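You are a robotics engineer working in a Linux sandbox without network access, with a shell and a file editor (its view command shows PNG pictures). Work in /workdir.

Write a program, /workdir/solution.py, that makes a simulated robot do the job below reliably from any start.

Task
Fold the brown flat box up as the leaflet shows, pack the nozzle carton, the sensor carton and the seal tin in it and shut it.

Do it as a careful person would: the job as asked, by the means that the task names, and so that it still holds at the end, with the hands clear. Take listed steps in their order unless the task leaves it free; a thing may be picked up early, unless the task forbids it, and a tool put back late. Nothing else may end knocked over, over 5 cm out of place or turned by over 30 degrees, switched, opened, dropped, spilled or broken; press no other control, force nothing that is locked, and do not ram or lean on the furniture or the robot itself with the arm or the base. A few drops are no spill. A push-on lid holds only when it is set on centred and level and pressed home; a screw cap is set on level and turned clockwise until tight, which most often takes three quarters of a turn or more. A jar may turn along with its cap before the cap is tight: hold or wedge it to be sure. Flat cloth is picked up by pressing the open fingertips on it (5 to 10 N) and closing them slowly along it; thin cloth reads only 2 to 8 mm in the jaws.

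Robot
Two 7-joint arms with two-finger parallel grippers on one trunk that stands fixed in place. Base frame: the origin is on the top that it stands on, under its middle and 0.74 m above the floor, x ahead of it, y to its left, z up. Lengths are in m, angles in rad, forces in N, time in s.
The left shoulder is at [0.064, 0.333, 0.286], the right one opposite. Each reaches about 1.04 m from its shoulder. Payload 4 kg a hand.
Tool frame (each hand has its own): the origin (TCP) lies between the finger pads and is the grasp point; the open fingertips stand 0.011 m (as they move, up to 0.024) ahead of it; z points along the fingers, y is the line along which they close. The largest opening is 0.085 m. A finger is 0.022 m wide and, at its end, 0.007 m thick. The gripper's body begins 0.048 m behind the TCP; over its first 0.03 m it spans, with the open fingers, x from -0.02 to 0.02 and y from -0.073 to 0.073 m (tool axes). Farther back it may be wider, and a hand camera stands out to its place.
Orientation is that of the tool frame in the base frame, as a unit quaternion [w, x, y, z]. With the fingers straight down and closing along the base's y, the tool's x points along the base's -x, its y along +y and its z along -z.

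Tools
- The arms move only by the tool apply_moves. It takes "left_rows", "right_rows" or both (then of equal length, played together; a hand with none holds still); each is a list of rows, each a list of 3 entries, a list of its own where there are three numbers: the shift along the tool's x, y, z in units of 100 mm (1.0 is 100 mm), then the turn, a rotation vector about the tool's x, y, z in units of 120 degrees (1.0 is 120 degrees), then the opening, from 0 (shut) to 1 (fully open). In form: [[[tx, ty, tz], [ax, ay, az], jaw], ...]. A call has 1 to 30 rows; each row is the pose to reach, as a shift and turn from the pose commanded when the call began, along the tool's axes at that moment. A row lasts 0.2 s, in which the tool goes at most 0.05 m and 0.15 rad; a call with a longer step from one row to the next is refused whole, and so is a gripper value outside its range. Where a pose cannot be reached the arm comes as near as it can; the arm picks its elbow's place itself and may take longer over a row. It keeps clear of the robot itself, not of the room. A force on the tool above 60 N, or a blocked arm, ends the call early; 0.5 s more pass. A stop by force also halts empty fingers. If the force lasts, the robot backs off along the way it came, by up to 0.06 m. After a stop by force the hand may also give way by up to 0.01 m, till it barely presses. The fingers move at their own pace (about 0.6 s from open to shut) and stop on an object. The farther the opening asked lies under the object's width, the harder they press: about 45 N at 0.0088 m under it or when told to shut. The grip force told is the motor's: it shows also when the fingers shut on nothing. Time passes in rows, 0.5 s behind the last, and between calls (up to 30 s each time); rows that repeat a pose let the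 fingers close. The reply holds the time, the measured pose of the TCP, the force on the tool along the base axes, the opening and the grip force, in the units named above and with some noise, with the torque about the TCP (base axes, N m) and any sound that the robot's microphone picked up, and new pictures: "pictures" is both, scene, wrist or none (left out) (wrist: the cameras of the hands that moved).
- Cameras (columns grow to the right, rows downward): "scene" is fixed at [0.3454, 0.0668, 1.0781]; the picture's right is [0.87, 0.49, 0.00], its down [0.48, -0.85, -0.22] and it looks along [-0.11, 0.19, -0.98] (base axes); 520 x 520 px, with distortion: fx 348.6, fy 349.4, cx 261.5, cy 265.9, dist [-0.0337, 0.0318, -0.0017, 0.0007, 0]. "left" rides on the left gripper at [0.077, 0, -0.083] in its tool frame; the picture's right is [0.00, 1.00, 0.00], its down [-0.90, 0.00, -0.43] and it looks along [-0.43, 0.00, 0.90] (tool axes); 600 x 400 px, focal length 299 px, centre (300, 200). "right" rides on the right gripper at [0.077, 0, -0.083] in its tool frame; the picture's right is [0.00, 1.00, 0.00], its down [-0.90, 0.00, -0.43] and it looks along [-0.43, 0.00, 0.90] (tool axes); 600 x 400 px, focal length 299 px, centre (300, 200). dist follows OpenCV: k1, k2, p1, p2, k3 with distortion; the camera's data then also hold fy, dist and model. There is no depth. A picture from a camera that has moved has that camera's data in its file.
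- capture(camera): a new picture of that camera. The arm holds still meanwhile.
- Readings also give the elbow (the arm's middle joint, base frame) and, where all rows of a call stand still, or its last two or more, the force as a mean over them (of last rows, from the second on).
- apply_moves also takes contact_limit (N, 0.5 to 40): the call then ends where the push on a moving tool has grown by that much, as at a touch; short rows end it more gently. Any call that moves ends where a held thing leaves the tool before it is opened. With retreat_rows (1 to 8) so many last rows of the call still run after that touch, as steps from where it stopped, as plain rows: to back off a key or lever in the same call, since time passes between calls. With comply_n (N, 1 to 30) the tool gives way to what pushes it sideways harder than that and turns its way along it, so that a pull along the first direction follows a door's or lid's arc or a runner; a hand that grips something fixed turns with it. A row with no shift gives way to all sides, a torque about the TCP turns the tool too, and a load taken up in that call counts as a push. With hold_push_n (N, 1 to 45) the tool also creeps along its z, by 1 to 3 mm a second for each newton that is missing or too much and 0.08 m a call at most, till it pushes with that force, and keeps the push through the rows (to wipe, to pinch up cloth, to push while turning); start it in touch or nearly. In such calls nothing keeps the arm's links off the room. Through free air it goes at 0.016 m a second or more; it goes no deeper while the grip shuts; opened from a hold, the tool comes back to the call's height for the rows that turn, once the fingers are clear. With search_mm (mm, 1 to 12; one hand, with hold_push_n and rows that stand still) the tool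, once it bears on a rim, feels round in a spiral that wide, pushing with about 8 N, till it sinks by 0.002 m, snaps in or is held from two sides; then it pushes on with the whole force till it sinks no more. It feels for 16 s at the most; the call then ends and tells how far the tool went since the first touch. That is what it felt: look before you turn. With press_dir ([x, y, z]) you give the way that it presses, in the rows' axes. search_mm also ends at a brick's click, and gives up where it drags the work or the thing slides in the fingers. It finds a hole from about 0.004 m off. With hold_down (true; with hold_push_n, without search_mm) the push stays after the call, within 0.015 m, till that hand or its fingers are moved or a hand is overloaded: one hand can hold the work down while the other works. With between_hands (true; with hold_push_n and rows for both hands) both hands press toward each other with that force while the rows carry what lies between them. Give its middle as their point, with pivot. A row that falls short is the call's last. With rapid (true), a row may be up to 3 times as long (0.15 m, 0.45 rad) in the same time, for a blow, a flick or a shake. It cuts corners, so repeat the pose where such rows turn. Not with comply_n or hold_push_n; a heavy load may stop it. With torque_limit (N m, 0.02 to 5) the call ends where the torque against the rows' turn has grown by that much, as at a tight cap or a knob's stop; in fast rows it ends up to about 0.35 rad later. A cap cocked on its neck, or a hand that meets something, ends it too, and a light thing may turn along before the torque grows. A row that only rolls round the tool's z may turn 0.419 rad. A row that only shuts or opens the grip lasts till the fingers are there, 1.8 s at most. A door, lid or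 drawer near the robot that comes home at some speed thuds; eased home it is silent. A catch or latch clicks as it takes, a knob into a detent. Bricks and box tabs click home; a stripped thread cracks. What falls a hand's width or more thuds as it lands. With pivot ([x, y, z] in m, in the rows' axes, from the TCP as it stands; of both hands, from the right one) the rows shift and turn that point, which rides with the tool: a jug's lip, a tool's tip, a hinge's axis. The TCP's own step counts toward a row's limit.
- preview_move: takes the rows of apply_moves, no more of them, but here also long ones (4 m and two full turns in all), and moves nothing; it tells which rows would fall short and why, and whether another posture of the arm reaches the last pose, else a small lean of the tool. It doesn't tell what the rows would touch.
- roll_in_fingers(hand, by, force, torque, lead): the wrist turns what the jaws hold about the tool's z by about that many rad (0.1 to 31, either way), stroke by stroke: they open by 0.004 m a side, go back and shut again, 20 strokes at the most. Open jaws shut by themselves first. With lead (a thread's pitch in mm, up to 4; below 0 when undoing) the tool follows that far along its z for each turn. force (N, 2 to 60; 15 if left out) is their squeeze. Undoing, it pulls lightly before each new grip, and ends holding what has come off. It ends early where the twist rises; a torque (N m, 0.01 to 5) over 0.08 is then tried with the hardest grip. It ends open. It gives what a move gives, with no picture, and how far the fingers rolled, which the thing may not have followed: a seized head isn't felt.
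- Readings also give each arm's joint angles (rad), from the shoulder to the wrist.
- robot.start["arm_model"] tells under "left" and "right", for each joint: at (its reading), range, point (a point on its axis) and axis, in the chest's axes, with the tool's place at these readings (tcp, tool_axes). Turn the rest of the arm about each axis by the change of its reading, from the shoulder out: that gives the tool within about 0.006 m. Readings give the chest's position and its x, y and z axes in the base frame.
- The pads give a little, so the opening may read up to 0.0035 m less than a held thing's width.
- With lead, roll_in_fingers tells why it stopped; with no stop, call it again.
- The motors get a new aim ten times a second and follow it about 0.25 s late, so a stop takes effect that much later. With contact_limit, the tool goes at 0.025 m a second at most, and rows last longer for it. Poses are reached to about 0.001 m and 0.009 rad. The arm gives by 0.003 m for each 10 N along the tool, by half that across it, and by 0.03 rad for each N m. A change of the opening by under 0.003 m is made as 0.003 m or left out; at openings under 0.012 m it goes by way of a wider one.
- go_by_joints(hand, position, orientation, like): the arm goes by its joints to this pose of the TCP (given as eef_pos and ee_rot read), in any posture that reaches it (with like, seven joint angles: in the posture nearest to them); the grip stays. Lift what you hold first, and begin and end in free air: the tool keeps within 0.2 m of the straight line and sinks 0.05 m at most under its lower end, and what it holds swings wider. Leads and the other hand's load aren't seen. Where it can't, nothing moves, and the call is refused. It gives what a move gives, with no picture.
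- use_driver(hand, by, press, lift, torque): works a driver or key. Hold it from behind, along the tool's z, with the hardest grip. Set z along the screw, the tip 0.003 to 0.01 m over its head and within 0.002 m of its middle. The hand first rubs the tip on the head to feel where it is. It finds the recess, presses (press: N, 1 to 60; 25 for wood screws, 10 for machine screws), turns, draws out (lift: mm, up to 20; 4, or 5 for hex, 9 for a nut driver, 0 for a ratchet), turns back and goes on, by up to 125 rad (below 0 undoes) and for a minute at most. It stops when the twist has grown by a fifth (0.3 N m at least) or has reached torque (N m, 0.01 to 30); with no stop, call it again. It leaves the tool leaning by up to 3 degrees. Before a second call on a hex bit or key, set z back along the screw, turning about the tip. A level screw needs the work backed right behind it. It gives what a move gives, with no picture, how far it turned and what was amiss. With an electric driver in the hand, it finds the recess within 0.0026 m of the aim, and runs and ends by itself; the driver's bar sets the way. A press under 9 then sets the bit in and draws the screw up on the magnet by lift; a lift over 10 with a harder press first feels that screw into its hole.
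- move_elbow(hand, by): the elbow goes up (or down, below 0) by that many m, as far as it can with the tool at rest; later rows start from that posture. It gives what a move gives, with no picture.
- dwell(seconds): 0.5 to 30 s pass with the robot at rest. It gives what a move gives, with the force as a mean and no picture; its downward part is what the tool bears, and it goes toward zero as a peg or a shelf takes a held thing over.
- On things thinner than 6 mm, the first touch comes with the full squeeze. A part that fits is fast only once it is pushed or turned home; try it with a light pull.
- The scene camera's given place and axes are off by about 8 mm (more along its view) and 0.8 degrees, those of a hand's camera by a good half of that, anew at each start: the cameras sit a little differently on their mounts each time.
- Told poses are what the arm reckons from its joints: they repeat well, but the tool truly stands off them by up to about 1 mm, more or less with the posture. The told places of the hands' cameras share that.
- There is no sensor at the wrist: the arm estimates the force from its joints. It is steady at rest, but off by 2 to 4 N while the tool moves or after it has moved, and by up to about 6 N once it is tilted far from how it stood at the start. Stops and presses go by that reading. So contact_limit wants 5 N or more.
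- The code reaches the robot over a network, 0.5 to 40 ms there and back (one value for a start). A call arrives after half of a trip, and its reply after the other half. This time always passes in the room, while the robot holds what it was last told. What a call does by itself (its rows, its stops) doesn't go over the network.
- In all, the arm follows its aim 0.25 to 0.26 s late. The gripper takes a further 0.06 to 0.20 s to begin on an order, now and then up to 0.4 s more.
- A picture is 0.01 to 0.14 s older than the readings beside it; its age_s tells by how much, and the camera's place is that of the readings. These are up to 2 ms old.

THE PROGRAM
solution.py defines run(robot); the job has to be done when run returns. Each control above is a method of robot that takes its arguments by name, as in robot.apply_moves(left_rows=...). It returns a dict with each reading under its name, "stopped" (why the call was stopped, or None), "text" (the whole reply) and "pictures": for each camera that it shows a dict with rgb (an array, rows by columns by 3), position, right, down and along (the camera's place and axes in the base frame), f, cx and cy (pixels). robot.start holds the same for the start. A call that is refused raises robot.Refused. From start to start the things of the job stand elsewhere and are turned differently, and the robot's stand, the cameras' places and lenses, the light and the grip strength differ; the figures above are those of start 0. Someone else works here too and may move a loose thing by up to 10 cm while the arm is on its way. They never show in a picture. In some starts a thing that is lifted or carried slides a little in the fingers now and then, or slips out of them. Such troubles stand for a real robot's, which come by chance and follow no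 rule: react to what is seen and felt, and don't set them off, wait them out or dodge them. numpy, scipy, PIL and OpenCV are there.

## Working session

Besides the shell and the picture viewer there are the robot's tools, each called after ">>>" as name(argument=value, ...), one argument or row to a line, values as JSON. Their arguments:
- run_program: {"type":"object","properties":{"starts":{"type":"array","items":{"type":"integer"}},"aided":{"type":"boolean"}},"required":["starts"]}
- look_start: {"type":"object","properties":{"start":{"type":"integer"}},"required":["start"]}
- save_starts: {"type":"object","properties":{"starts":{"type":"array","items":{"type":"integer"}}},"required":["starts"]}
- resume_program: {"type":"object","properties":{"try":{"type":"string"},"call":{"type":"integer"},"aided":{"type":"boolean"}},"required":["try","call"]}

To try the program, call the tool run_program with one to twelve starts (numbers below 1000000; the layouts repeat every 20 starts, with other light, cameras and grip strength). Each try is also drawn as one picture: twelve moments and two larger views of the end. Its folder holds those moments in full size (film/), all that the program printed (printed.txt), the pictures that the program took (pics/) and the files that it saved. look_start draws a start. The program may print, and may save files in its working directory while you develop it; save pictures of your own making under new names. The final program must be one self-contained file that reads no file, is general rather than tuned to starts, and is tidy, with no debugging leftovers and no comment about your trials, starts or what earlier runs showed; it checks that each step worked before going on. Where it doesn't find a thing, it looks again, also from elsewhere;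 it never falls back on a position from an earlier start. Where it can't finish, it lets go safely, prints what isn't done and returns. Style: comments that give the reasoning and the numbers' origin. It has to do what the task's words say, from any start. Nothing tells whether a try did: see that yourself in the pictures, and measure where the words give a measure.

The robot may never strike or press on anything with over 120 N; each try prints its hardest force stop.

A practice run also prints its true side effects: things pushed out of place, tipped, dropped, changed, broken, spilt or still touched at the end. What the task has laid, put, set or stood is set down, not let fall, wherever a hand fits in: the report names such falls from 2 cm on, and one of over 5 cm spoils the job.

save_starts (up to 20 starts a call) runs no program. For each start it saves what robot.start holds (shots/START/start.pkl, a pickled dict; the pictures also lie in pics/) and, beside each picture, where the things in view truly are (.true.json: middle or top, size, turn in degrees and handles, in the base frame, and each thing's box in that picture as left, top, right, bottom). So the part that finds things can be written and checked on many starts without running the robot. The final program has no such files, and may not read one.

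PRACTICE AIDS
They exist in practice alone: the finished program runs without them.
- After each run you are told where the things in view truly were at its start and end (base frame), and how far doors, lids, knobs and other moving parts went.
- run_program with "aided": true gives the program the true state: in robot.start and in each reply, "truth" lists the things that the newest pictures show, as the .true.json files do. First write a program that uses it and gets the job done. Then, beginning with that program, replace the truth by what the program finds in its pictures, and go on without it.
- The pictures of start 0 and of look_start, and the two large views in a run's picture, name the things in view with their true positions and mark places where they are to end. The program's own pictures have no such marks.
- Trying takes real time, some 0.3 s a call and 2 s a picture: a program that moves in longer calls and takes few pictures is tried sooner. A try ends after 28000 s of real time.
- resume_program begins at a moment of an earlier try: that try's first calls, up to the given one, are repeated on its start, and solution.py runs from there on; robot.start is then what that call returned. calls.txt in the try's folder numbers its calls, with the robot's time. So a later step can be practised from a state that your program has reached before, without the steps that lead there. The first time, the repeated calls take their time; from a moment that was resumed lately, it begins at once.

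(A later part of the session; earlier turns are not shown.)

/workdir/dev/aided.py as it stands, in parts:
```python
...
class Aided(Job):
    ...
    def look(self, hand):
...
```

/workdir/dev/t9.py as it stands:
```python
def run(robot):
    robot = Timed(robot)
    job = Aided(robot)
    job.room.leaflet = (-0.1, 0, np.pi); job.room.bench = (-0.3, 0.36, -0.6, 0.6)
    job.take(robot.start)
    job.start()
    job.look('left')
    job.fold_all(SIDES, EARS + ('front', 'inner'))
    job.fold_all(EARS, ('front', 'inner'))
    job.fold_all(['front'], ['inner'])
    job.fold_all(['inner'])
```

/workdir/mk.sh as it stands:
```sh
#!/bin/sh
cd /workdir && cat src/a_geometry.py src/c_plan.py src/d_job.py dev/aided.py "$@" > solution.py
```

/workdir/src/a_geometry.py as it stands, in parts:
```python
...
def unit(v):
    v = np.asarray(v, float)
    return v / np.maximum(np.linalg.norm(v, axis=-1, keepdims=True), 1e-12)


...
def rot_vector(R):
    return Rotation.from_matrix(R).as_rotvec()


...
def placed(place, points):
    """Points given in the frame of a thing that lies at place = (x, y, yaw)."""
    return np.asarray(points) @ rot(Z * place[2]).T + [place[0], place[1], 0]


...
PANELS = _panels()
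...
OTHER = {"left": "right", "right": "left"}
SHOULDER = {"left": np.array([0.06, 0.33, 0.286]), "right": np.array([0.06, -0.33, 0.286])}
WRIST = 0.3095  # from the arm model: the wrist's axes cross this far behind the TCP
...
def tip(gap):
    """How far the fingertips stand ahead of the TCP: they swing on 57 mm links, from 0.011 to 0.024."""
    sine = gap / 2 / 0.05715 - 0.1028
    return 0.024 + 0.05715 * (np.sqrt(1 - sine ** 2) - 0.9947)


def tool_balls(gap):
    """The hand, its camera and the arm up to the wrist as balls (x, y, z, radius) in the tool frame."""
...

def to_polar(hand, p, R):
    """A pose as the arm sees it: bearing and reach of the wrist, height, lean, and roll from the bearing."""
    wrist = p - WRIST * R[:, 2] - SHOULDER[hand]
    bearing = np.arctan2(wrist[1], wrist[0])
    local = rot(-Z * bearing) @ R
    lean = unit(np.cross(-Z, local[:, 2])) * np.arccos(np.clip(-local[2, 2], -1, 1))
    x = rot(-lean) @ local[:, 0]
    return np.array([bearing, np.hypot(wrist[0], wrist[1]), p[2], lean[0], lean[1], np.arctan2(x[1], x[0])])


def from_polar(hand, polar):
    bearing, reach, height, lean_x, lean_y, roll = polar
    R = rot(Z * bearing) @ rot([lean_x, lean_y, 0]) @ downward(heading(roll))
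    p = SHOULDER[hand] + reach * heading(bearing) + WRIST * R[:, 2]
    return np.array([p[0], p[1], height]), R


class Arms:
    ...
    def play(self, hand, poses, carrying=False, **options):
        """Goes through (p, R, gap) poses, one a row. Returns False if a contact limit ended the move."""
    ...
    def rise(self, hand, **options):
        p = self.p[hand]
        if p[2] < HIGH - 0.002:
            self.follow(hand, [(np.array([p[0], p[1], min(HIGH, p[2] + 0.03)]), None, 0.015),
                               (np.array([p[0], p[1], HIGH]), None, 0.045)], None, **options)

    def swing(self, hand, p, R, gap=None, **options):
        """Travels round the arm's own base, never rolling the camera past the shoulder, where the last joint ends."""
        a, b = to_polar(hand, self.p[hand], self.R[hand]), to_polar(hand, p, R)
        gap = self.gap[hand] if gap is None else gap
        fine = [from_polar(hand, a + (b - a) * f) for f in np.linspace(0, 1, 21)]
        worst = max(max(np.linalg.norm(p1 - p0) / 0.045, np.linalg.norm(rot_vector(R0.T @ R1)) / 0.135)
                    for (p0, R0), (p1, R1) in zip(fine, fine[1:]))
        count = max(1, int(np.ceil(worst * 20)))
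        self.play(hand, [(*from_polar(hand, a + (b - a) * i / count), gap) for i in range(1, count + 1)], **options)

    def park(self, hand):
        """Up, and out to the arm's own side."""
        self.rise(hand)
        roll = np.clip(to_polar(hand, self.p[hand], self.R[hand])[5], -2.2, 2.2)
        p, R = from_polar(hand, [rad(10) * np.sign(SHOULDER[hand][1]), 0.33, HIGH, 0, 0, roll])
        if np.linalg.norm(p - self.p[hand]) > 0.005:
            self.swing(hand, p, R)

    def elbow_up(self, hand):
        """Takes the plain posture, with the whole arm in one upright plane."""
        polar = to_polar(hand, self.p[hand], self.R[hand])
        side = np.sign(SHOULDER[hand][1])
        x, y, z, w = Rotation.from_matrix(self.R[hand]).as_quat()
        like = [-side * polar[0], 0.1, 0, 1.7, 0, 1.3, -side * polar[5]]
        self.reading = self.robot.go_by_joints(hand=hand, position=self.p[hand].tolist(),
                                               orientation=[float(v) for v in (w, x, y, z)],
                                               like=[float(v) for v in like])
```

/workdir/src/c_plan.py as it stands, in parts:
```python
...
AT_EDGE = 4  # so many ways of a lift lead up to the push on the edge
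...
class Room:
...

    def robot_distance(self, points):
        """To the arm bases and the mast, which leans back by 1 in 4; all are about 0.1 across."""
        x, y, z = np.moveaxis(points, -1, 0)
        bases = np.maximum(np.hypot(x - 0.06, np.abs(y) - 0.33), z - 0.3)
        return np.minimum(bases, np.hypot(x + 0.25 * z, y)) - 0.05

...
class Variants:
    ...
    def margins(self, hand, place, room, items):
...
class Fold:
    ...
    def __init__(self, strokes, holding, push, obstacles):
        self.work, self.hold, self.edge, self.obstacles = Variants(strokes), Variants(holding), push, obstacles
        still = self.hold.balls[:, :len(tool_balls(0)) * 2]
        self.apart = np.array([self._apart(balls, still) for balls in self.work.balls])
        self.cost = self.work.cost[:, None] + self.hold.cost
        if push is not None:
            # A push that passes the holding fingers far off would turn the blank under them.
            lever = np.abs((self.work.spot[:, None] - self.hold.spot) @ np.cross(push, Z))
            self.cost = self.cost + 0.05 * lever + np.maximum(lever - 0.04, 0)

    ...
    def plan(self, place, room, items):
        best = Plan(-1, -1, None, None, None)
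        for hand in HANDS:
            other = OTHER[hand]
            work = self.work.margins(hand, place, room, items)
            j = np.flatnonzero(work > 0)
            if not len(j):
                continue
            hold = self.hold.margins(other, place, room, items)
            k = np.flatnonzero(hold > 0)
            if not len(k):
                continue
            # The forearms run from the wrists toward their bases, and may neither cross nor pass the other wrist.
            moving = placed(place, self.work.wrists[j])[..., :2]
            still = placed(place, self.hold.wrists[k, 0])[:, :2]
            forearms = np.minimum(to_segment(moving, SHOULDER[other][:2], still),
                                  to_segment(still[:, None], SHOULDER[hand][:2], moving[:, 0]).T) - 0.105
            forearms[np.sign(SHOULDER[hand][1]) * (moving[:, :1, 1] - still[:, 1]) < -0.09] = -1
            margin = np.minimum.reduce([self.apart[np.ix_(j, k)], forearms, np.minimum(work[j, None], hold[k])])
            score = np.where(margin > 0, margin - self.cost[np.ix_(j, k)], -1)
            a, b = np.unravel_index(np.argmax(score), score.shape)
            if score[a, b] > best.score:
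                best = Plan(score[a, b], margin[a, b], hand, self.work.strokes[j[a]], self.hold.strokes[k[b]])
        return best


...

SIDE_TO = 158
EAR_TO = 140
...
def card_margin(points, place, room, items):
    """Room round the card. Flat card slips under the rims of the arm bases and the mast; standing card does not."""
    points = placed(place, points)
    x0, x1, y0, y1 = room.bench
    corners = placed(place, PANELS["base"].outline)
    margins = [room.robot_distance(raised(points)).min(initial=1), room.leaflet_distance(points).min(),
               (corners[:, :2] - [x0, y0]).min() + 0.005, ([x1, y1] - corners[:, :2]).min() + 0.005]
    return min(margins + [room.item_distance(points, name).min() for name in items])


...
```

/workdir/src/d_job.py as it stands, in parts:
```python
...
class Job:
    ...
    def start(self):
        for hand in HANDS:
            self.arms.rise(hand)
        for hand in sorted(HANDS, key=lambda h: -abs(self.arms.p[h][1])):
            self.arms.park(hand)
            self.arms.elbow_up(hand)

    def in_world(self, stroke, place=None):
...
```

```bash
cd /workdir && python3 - <<'E'
s=open('src/a_geometry.py').read()
i=s.index('    def swing(');j=s.index('    def park(')
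s=s[:i]+'''    def swing(self, hand, p, R, gap=None, **options):
        """Travels round the arm's own base, never rolling the camera past the shoulder, where the last joint ends.

        The robot does not keep its hands off each other, so bearing, reach and the hand's own
        turn are each timed early, evenly or late, whichever passes the other arm best."""
        a, b = to_polar(hand, self.p[hand], self.R[hand]), to_polar(hand, p, R)
        gap = self.gap[hand] if gap is None else gap
        other = OTHER[hand]
        still = arm_balls(other, self.p[other], self.R[other], self.gap[other], self.reading[other + "_elbow"])

        def poses(timing, count):
            f = np.arange(count + 1)[:, None] / count
            shares = np.hstack([f, np.minimum(2 * f, 1), np.maximum(2 * f - 1, 0)])
            return [from_polar(hand, a + (b - a) * share[[timing[0], timing[1], 0, *[timing[2]] * 3]]) for share in shares]

        best = -1, None
        for timing in product(range(3), repeat=3):
            path = poses(timing, 16)
            room = min(ball_gap(arm_balls(hand, *pose, gap), still) for pose in path[1:-1])
            if room > best[0] + 0.002:
                best = room, timing, path
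            if room > 0.03:
                break
        _, timing, path = best
        longest = max(max(np.linalg.norm(p1 - p0) / 0.046, np.linalg.norm(rot_vector(R0.T @ R1)) / 0.14)
                      for (p0, R0), (p1, R1) in zip(path, path[1:]))
        count = max(1, int(np.ceil(longest * 16)))
        self.play(hand, [(*pose, gap) for pose in poses(timing, count)[1:]], **options)

'''+s[j:]
s=s.replace('''def to_polar(''','''def arm_balls(hand, p, R, gap, elbow=None):
    """The whole arm as balls in the base frame. Its links are 0.421 and 0.314 long; the elbow is up, unless given."""
    balls = tool_balls(gap)
    shoulder, wrist = SHOULDER[hand], p - WRIST * R[:, 2]
    if elbow is None:
        way, span = unit(wrist - shoulder), np.linalg.norm(wrist - shoulder)
        along = (0.421 ** 2 - 0.314 ** 2 + span ** 2) / (2 * span)
        elbow = shoulder + along * way + np.sqrt(max(0.421 ** 2 - along ** 2, 0)) * unit(Z - way * way[2])
    links = np.vstack([np.linspace(wrist, elbow, 6)[1:], np.linspace(elbow, shoulder, 7)[1:]])
    return np.vstack([np.column_stack([p + balls[:, :3] @ R.T, balls[:, 3]]), np.column_stack([links, np.full(11, 0.05)])])


def ball_gap(a, b):
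    return (np.linalg.norm(a[:, None, :3] - b[:, :3], axis=-1) - a[:, 3:] - b[:, 3]).min()


def to_polar(''')
open('src/a_geometry.py','w').write(s)
s=open('src/c_plan.py').read()
s=s.replace('''            work = self.work.margins(hand, place, room, items)
''','''            work = self.work.margins(hand, place, room, items)
            if self.edge is not None:
                # The fingertip presses on the bench. Just off the bench it would catch on that edge, not the card's.
                inside = room.on_bench(placed(place, self.feet))
                work[(inside < -0.004) & (inside > -0.036)] = -1
''')
s=s.replace('''        if push is not None:
''','''        if push is not None:
            self.feet = np.array([s.ways[AT_EDGE - 2][0] + tip(0) * s.R[:, 2] for s in strokes])
''')
s=s.replace('''    def robot_distance(''','''    def on_bench(self, points):
        """How far the points lie inside the bench's edges."""
        x0, x1, y0, y1 = self.bench
        return np.minimum(points[..., :2] - [x0, y0], [x1, y1] - points[..., :2]).min(axis=-1)

    def robot_distance(''')
s=s.replace('''    x0, x1, y0, y1 = room.bench
    corners = placed(place, PANELS["base"].outline)
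''','')
s=s.replace('''               (corners[:, :2] - [x0, y0]).min() + 0.005, ([x1, y1] - corners[:, :2]).min() + 0.005]''','''               room.on_bench(placed(place, PANELS["base"].outline)).min() + 0.005]''')
s=s.replace("SIDE_TO = 158","SIDE_TO = 150")
open('src/c_plan.py','w').write(s)
s=open('src/d_job.py').read()
s=s.replace('''        self.arms.rise(hand)
        self.arms.rise(holder)
        self.look(holder)''','''        self.arms.park(hand)
        self.arms.rise(holder)
        self.look(holder)''')
open('src/d_job.py','w').write(s)
E
./mk.sh dev/t9.py
```

```text
(no output)
```

>>> run_program(
  starts=[2],
  aided=true,
)

```text
start 2: the program crashed; ended at 244 s after 74 calls; force stops 0; side effects: kit box is still touched; picture: runs/022_start2/film.png
truly, at the start (base frame, m): brown flat box middle [0.218, -0.082, 0.002], turned -4.0 degrees; nozzle carton middle [0.22, -0.401, 0.01], turned 21.0 degrees; brown flat box inside top [0.218, -0.08, 0.003], turned -4.0 degrees; seal tin middle [0.001, -0.168, 0.01], turned 114.0 degrees; brown flat box right front ear middle [0.321, -0.198, 0.002], turned to -0.0 degrees (shut 90.0, open 0.0); brown flat box right back ear middle [0.337, 0.015, 0.002], turned to 0.0 degrees (shut 90.0, open 0.0); brown flat box right lid wing middle [0.335, 0.12, 0.002], turned to 0.0 degrees (shut 90.0, open 0.0); brown flat box right side middle [0.329, -0.091, 0.002], turned to 0.0 degrees (shut 90.0, open 0.0); brown flat box inner wall middle [0.206, -0.243, 0.002], turned to 0.0 degrees (shut 90.0, open 0.0); brown flat box wall top middle [0.208, -0.216, 0.002], turned to -0.0 degrees (shut 90.0, open 0.0); brown flat box front wall middle [0.21, -0.188, 0.002], turned to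 -0.0 degrees (shut 90.0, open 0.0); brown flat box back wall middle [0.227, 0.024, 0.002], turned to -0.0 degrees (shut 90.0, open 0.0); brown flat box lid middle [0.234, 0.125, 0.002], turned to 0.0 degrees (shut 90.0, open 0.0)
truly, at the end (base frame, m): brown flat box middle [0.193, -0.075, 0.002], turned 0.0 degrees; nozzle carton middle [0.22, -0.401, 0.01], turned 21.0 degrees; brown flat box inside top [0.193, -0.073, 0.003], turned 0.0 degrees; sensor carton middle [0.19, 0.428, 0.01], turned -68.0 degrees; seal tin middle [0.001, -0.168, 0.01], turned 114.0 degrees; brown flat box right side middle [0.29, -0.075, 0.024], turned to 66.6 degrees (shut 90.0, open 0.0); brown flat box right front ear middle [0.266, -0.167, 0.034], turned to 62.3 degrees (shut 90.0, open 0.0); brown flat box front wall middle [0.193, -0.181, 0.002], turned to 0.1 degrees (shut 90.0, open 0.0); brown flat box right back ear middle [0.267, 0.015, 0.034], turned to 65.4 degrees (shut 90.0, open 0.0); brown flat box back wall middle [0.193, 0.031, 0.002], turned to 0.1 degrees (shut 90.0, open 0.0); brown flat box wall top middle [0.193, -0.209, 0.002], turned to -0.0 degrees (shut 90.0, open 0.0); brown flat box left side middle [0.097, -0.075, 0.024], turned to 65.4 degrees (shut 90.0, open 0.0); brown flat box left front ear middle [0.121, -0.166, 0.035], turned to 64.9 degrees (shut 90.0, open 0.0); brown flat box inner wall middle [0.193, -0.237, 0.002], turned to -0.0 degrees (shut 90.0, open 0.0); brown flat box left back ear middle [0.096, 0.031, 0.024], turned to -1.0 degrees (shut 90.0, open 0.0); brown flat box lid middle [0.193, 0.132, 0.002], turned to -0.1 degrees (shut 90.0, open 0.0)
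truly, parts that move: brown flat box right front ear turns from 90 (shut) to 0 (open) degrees: -0 at the start, -5.5 to 122.2 on the way, 62.3 at the end; brown flat box right back ear turns from 90 (shut) to 0 (open) degrees: 0 at the start, -5.5 to 122.1 on the way, 65.4 at the end; brown flat box right lid wing turns from 90 (shut) to 0 (open) degrees: 0 at the start, 0 to 0 on the way, 0 at the end; brown flat box right side turns from 90 (shut) to 0 (open) degrees: 0 at the start, 0 to 138.1 on the way, 66.6 at the end; brown flat box inner wall turns from 90 (shut) to 0 (open) degrees: 0 at the start, 0 to 0 on the way, -0 at the end; brown flat box wall top turns from 90 (shut) to 0 (open) degrees: -0 at the start, -0 to -0 on the way, -0 at the end; brown flat box front wall turns from 90 (shut) to 0 (open) degrees: -0 at the start, -0 to 0.3 on the way, 0.1 at the end; brown flat box back wall turns from 90 (shut) to 0 (open) degrees: -0 at the start, -0 to 0.2 on the way, 0.1 at the end
ront ear+ right score 0.0164 margin 0.0200 lean [-0.21  0.   -0.98] [ 0.  0. -1.] hold [-0.024 -0.011  0.011] at [ 0.115 -0.112  0.045]
[244]    hold force [-1.   3.9 20.6] -2.0 give 0.0099
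[280]    !! #53 stopped in row 3 (left hand): the held thing left the tool; the commanded pose is now the measured one
[289]    look #56 t=180 [ 0.1931 -0.0753  0.0004] front_ear+=62 side+=64 side-=71 
[289] fold back ear+ left score 0.0164 margin 0.0200 lean [-0.21  0.   -0.98] [ 0.  0. -1.] hold [-0.024  0.011  0.011] at [0.115 0.112 0.045]
[303]    hold force [-1.8 -1.6 25.7] -0.8 give 0.0098
[345]    !! #65 stopped in row 4 (right hand): the held thing left the tool; the commanded pose is now the measured one
[355]    look #68 t=220 [ 0.1931 -0.0753  0.0004] back_ear+=65 front_ear+=62 side+=67 side-=71 
[355] fold front ear- left score 0.0099 margin 0.0183 lean [ 0.15 -0.15 -0.98] [-0.41  0.   -0.91] hold [ 0.032 -0.011  0.014] at [-0.114 -0.108  0.045]
[361]    hold force [-1.1 -3.1 28.9] -1.6 give 0.0099
[399]    !! #74 left hand out of reach, approached as far as the arm can: row 6 (row 6: the arm would meet the other arm; short by 0.005 m and 0.0 rad)
Traceback (most recent call last):
  File "solution.py", line 915, in run
    job.fold_all(EARS, ('front', 'inner'))
    ~~~~~~~~~~~~^^^^^^^^^^^^^^^^^^^^^^^^^^
  File "solution.py", line 826, in fold_all
    self.fold(name, plans[name])
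    ~~~~~~~~~^^^^^^^^^^^^^^^^^^^
  File "solution.py", line 770, in fold
    self.arms.park(hand)
    ~~~~~~~~~~~~~~^^^^^^
  File "solution.py", line 315, in park
    self.rise(hand)
    ~~~~~~~~~^^^^^^
  File "solution.py", line 281, in rise
    self.follow(hand, [(np.array([p[0], p[1], min(HIGH, p[2] + 0.03)]), None, 0.015),
    ~~~~~~~~~~~^^^^^^^^^^^^^^^^^^^^^^^^^^^^^^^^^^^^^^^^^^^^^^^^^^^^^^^^^^^^^^^^^^^^^^
  File "solution.py", line 273, in follow
    return self.play(hand, poses, **options)
           ~~~~~~~~~^^^^^^^^^^^^^^^^^^^^^^^^
  File "solution.py", line 254, in play
    raise Snag(stopped or f"the {hand} hand did not reach its pose")
<run_path>.Snag: the left hand did not reach its pose
```

```bash
cd /workdir && head -60 runs/022_start2/printed.txt | cut -c1-260
```

```text
[ 16]    look #8 t=15 [ 0.2183 -0.082  -0.0785]  
[ 17] fold side- left score 0.0063 margin 0.0143 lean [ 0.  0. -1.] [-0.41  0.   -0.91] hold [ 0.032 -0.032  0.014] at [-0.155 -0.06   0.023]
[ 29]    hold force [-1.6 -2.  28.9] -1.0 give 0.0098
[ 61]    give 0.0075 [-12.1  -0.2   2.2]
[ 97]    !! #19 stopped in row 3 (right hand): the held thing left the tool; the commanded pose is now the measured one
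[102]    look #22 t=64 [ 0.2208 -0.0818 -0.0734] side-=71 
[127] slide [ 0.221 -0.082 -0.073] -> [ 0.195 -0.075  0.   ] left 0.02
[173]    look #31 t=108 [ 0.1949 -0.0745 -0.0007] side-=71 
[173] fold side+ right score 0.0171 margin 0.0200 lean [ 0.  0. -1.] [ 0.21 -0.   -0.98] hold [-0.028 -0.011  0.013] at [0.155 0.    0.023]
[182]    hold force [ 1.3  2.8 22.2] -1.1 give 0.0098
[195]    give 0.0079 [13.2 -2.3  2.6]
[226]    !! #41 stopped in row 4 (left hand): the held thing left the tool; the commanded pose is now the measured one
[235]    look #44 t=146 [ 0.1931 -0.0753  0.0004] side+=71 side-=71 
[235] fold front ear+ right score 0.0164 margin 0.0200 lean [-0.21  0.   -0.98] [ 0.  0. -1.] hold [-0.024 -0.011  0.011] at [ 0.115 -0.112  0.045]
[244]    hold force [-1.   3.9 20.6] -2.0 give 0.0099
[280]    !! #53 stopped in row 3 (left hand): the held thing left the tool; the commanded pose is now the measured one
[289]    look #56 t=180 [ 0.1931 -0.0753  0.0004] front_ear+=62 side+=64 side-=71 
[289] fold back ear+ left score 0.0164 margin 0.0200 lean [-0.21  0.   -0.98] [ 0.  0. -1.] hold [-0.024  0.011  0.011] at [0.115 0.112 0.045]
[303]    hold force [-1.8 -1.6 25.7] -0.8 give 0.0098
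[345]    !! #65 stopped in row 4 (right hand): the held thing left the tool; the commanded pose is now the measured one
[355]    look #68 t=220 [ 0.1931 -0.0753  0.0004] back_ear+=65 front_ear+=62 side+=67 side-=71 
[355] fold front ear- left score 0.0099 margin 0.0183 lean [ 0.15 -0.15 -0.98] [-0.41  0.   -0.91] hold [ 0.032 -0.011  0.014] at [-0.114 -0.108  0.045]
[361]    hold force [-1.1 -3.1 28.9] -1.6 give 0.0099
[399]    !! #74 left hand out of reach, approached as far as the arm can: row 6 (row 6: the arm would meet the other arm; short by 0.005 m and 0.0 rad)
Traceback (most recent call last):
  File "solution.py", line 915, in run
    job.fold_all(EARS, ('front', 'inner'))
    ~~~~~~~~~~~~^^^^^^^^^^^^^^^^^^^^^^^^^^
  File "solution.py", line 826, in fold_all
    self.fold(name, plans[name])
    ~~~~~~~~~^^^^^^^^^^^^^^^^^^^
  File "solution.py", line 770, in fold
    self.arms.park(hand)
    ~~~~~~~~~~~~~~^^^^^^
  File "solution.py", line 315, in park
    self.rise(hand)
    ~~~~~~~~~^^^^^^
  File "solution.py", line 281, in rise
    self.follow(hand, [(np.array([p[0], p[1], min(HIGH, p[2] + 0.03)]), None, 0.015),
    ~~~~~~~~~~~^^^^^^^^^^^^^^^^^^^^^^^^^^^^^^^^^^^^^^^^^^^^^^^^^^^^^^^^^^^^^^^^^^^^^^
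  File "solution.py", line 273, in follow
    return self.play(hand, poses, **options)
           ~~~~~~~~~^^^^^^^^^^^^^^^^^^^^^^^^
  File "solution.py", line 254, in play
    raise Snag(stopped or f"the {hand} hand did not reach its pose")
<run_path>.Snag: the left hand did not reach its pose
```

```bash
cd /workdir && for r in 010 011 012; do echo == $r; cut -c1-200 runs/${r}_start9/printed.txt | tail -22; done
```

```text
== 010
 right t 88.9 pos [ 0.1169 -0.0614  0.0272] err [-0.1119 -0.1339 -1.8   ] F [-1.1  1.6 31.7] gap 0.0 q [1.04, 0.576, -0.391, 2.506, 1.632, 0.19, 1.731]
pushed | box [0.147, -0.008, 0.001] -172.0 0 {'left side': 30.7, 'back wall': 0.2, 'right side': 0.2, 'right back ear': 0.2, 'front wall': 0.2, 'left back ear': 0.1, 'lid': -0.2}
released | box [0.147, -0.008, 0.001] -172.0 0 {'left side': 30.7, 'back wall': 0.2, 'right side': 0.2, 'right back ear': 0.2, 'left back ear': 0.1, 'front wall': 0.2, 'lid': -0.2}
 left t 94.2 pos [0.2329 0.0471 0.054 ] err [ 0.2726 -0.327   0.5784] F [0.6 0.6 0.1] gap 0.0 q [-0.002, 1.159, -1.454, 2.311, 1.408, 1.005, 2.313]
 right t 94.2 pos [ 0.1169 -0.0614  0.0272] err [-0.1119 -0.1339 -1.8   ] F [-1.1  1.6 31.7] gap 0.0 q [1.04, 0.576, -0.391, 2.506, 1.632, 0.19, 1.731]
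pushed | box [0.147, -0.008, 0.001] -172.0 0 {'left side': 30.7, 'back wall': 0.2, 'right side': 0.2, 'right back ear': 0.2, 'front wall': 0.2, 'left back ear': 0.1, 'lid': -0.2}
released | box [0.147, -0.008, 0.001] -172.0 0 {'left side': 30.7, 'back wall': 0.2, 'right side': 0.2, 'right back ear': 0.2, 'left back ear': 0.1, 'front wall': 0.2, 'lid': -0.2}
 left t 100.2 pos [0.2235 0.046  0.0541] err [ 0.8063 -0.2777  0.6784] F [0.9 1.  0.2] gap 0.0 q [0.023, 1.147, -1.449, 2.328, 1.417, 0.993, 2.269]
 right t 100.2 pos [ 0.117  -0.0614  0.0272] err [-0.0119 -0.1339 -1.8   ] F [-0.9  1.7 31.8] gap 0.0 q [1.04, 0.576, -0.391, 2.506, 1.632, 0.19, 1.731]
pushed | box [0.147, -0.008, 0.001] -172.0 0 {'left side': 30.7, 'back wall': 0.2, 'right side': 0.2, 'right back ear': 0.2, 'front wall': 0.2, 'left back ear': 0.1, 'lid': -0.2}
released | box [0.147, -0.008, 0.001] -172.0 0 {'left side': 30.7, 'back wall': 0.2, 'right side': 0.2, 'right back ear': 0.2, 'left back ear': 0.1, 'front wall': 0.2, 'lid': -0.2}
 left t 106.5 pos [0.2144 0.0455 0.0514] err [-0.3467  0.1418  0.9784] F [0.8 0.9 0.4] gap 0.0 q [0.049, 1.145, -1.44, 2.346, 1.44, 0.984, 2.22]
 right t 106.5 pos [ 0.117  -0.0614  0.0272] err [-0.0119 -0.1339 -1.8   ] F [-1.   1.7 31.9] gap 0.0 q [1.04, 0.576, -0.391, 2.506, 1.632, 0.19, 1.731]
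pushed | box [0.147, -0.008, 0.001] -172.0 0 {'left side': 30.7, 'back wall': 0.2, 'right side': 0.2, 'right back ear': 0.2, 'front wall': 0.2, 'left back ear': 0.1, 'lid': -0.2}
released | box [0.147, -0.008, 0.001] -172.0 0 {'left side': 30.7, 'back wall': 0.2, 'right side': 0.2, 'right back ear': 0.2, 'left back ear': 0.1, 'front wall': 0.2, 'lid': -0.2}
 left t 113.5 pos [0.2097 0.045  0.0455] err [-0.0799  0.2165  1.0784] F [-0.3  0.7  2.3] gap 0.0 q [0.068, 1.159, -1.426, 2.358, 1.471, 0.984, 2.182]
 right t 113.5 pos [ 0.1171 -0.0614  0.0272] err [ 0.0881 -0.1339 -1.8   ] F [-1.   1.6 31.9] gap 0.0 q [1.04, 0.576, -0.391, 2.506, 1.634, 0.19, 1.731]
pushed | box [0.147, -0.008, 0.001] -172.0 0 {'left side': 30.7, 'back wall': 0.2, 'right side': 0.2, 'right back ear': 0.2, 'front wall': 0.2, 'left back ear': 0.1, 'lid': -0.2}
released | box [0.147, -0.008, 0.001] -172.0 0 {'left side': 30.7, 'back wall': 0.2, 'right side': 0.2, 'right back ear': 0.2, 'left back ear': 0.1, 'front wall': 0.2, 'lid': -0.2}
after 30 s | box [0.147, -0.008, 0.001] -172.0 0 {'left side': 30.6, 'back wall': 0.2, 'right side': 0.2, 'right back ear': 0.2, 'left back ear': 0.1, 'front wall': 0.1, 'lid': -0.2}
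after 30 s | box [0.147, -0.008, 0.001] -172.0 0 {'left side': 30.6, 'back wall': 0.2, 'right side': 0.2, 'right back ear': 0.3, 'left back ear': 0.1, 'front wall': 0.1, 'lid': -0.2}
after 30 s | box [0.147, -0.008, 0.001] -172.0 0 {'left side': 30.6, 'back wall': 0.2, 'right side': 0.2, 'right back ear': 0.3, 'left back ear': 0.1, 'front wall': 0.1, 'lid': -0.2}
== 011
pushed | box [0.147, -0.008, 0.001] -172.0 0 {'left side': 94.3}
    F [ 3.6  2.7 -1.1] [-0.5  1.3 31.7] [0.0002 0.0004 0.0001]
released | box [0.147, -0.008, 0.001] -172.0 0 {'left side': 46.7}
pushed | box [0.147, -0.008, 0.001] -172.0 0 {'left side': 109.6}
    F [ 4.8  1.1 -0.3] [-0.4  1.3 31.6] [0.0008 0.0002 0.0003]
released | box [0.147, -0.008, 0.001] -172.0 0 {'left side': 55.4}
pushed | box [0.147, -0.008, 0.001] -172.0 0 {'left side': 125.5}
    F [4.  1.2 1. ] [-0.6  1.4 31.6] [0.0011 0.0003 0.0016]
released | box [0.147, -0.008, 0.001] -172.0 0 {'left side': 64.4}
pushed | box [0.147, -0.008, 0.001] -172.0 0 {'left side': 140.0, 'left front ear': -10.1, 'left back ear': -10.1}
    F [ 6.1  3.6 11.8] [-0.4  1.3 31.6] [ 0.0017 -0.      0.0039]
released | box [0.147, -0.008, 0.001] -172.0 0 {'left side': 73.9}
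pushed | box [0.147, -0.008, 0.001] -172.0 0 {'left side': 150.8, 'left front ear': -41.6, 'left back ear': -41.5}
    F [ 5.8  4.2 19. ] [-0.5  1.2 31.7] [0.0021 0.     0.0075]
released | box [0.147, -0.008, 0.001] -172.0 0 {'left side': 82.8, 'left front ear': -22.8, 'left back ear': -22.8}
pushed | box [0.147, -0.008, 0.001] -172.0 0 {'left front ear': -77.1, 'left side': 160.7, 'left back ear': -77.1}
    F [ 4.6  4.1 24.2] [-0.6  1.2 31.7] [ 0.001  -0.0002  0.0084]
released | box [0.147, -0.008, 0.001] -172.0 0 {'left front ear': -37.2, 'left side': 89.4, 'left back ear': -37.2}
== 012
to the right base {'stopped': None, 'left hand would fall short': "row 13, 14, 15, 16, 17, 18, 19, 20, 21, 22, 23 (row 13: the arm would meet the robot's body; short by 0.006 m and 0.0 rad; no clear p
time: 21.8
left_eef_pos: [0.1244, -0.247, 0.06]
left_ee_rot: [0.0, 0.707, 0.707, 0.0]
left_contact_force: [1.7, 1.5, 0.4]
left_torque: [-0.13, 0.15, 0.02]
left_finger_gap: 0.0
left_finger_force: 16.6
left_joint angles: [0.965, 1.23, -1.22, 1.283, 1.134, 1.354, 2.573]
left_elbow: [0.293, 0.0111, 0.4318]
left hand out of reach, approached as far as the arm can: row 13 (row 13: the arm would meet the robot's body; short by 0.006 m and 0.0 rad)
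right_eef_pos: [0.3498, -0.4497, 0.4]
right_ee_rot: [-0.001, 0.0, 1.0, -0.001]
right_contact_force: [0.5, 0.9, 0.4]
right_torque: [-0.04, 0.04, -0.01]
right_finger_gap: 0.0851
right_finger_force: 0.0
right_joint angles: [-1.609, 0.412, -1.756, 1.536, 0.408, 1.677, 3.025]
right_elbow: [0.0409, -0.4919, 0.674]
left joints allow a turn about the tool's z of: [0.0, -0.175]
chest position: [-0.0, 0.0003, 0.2858]
chest axes: [[1.0, 0.0, 0.0], [0.0, 1.0, 0.0], [0.0, 0.0, 1.0]]
```

```bash
cd /workdir && ls runs/022_start2/film runs/022_start2/pics | head -50
```

```text
runs/022_start2/film:
00_0s.png
01_15s.png
02_34s.png
03_49s.png
04_61s.png
05_105s.png
06_120s.png
07_145s.png
08_164s.png
09_183s.png
10_220s.png
11_244s.png

runs/022_start2/pics:
000_left.json
000_left.png
000_right.json
000_right.png
000_scene.json
000_scene.png
010_left.json
010_left.png
031_right.json
031_right.png
043_left.json
043_left.png
061_left.json
061_left.png
076_left.json
076_left.png
092_right.json
092_right.png
```

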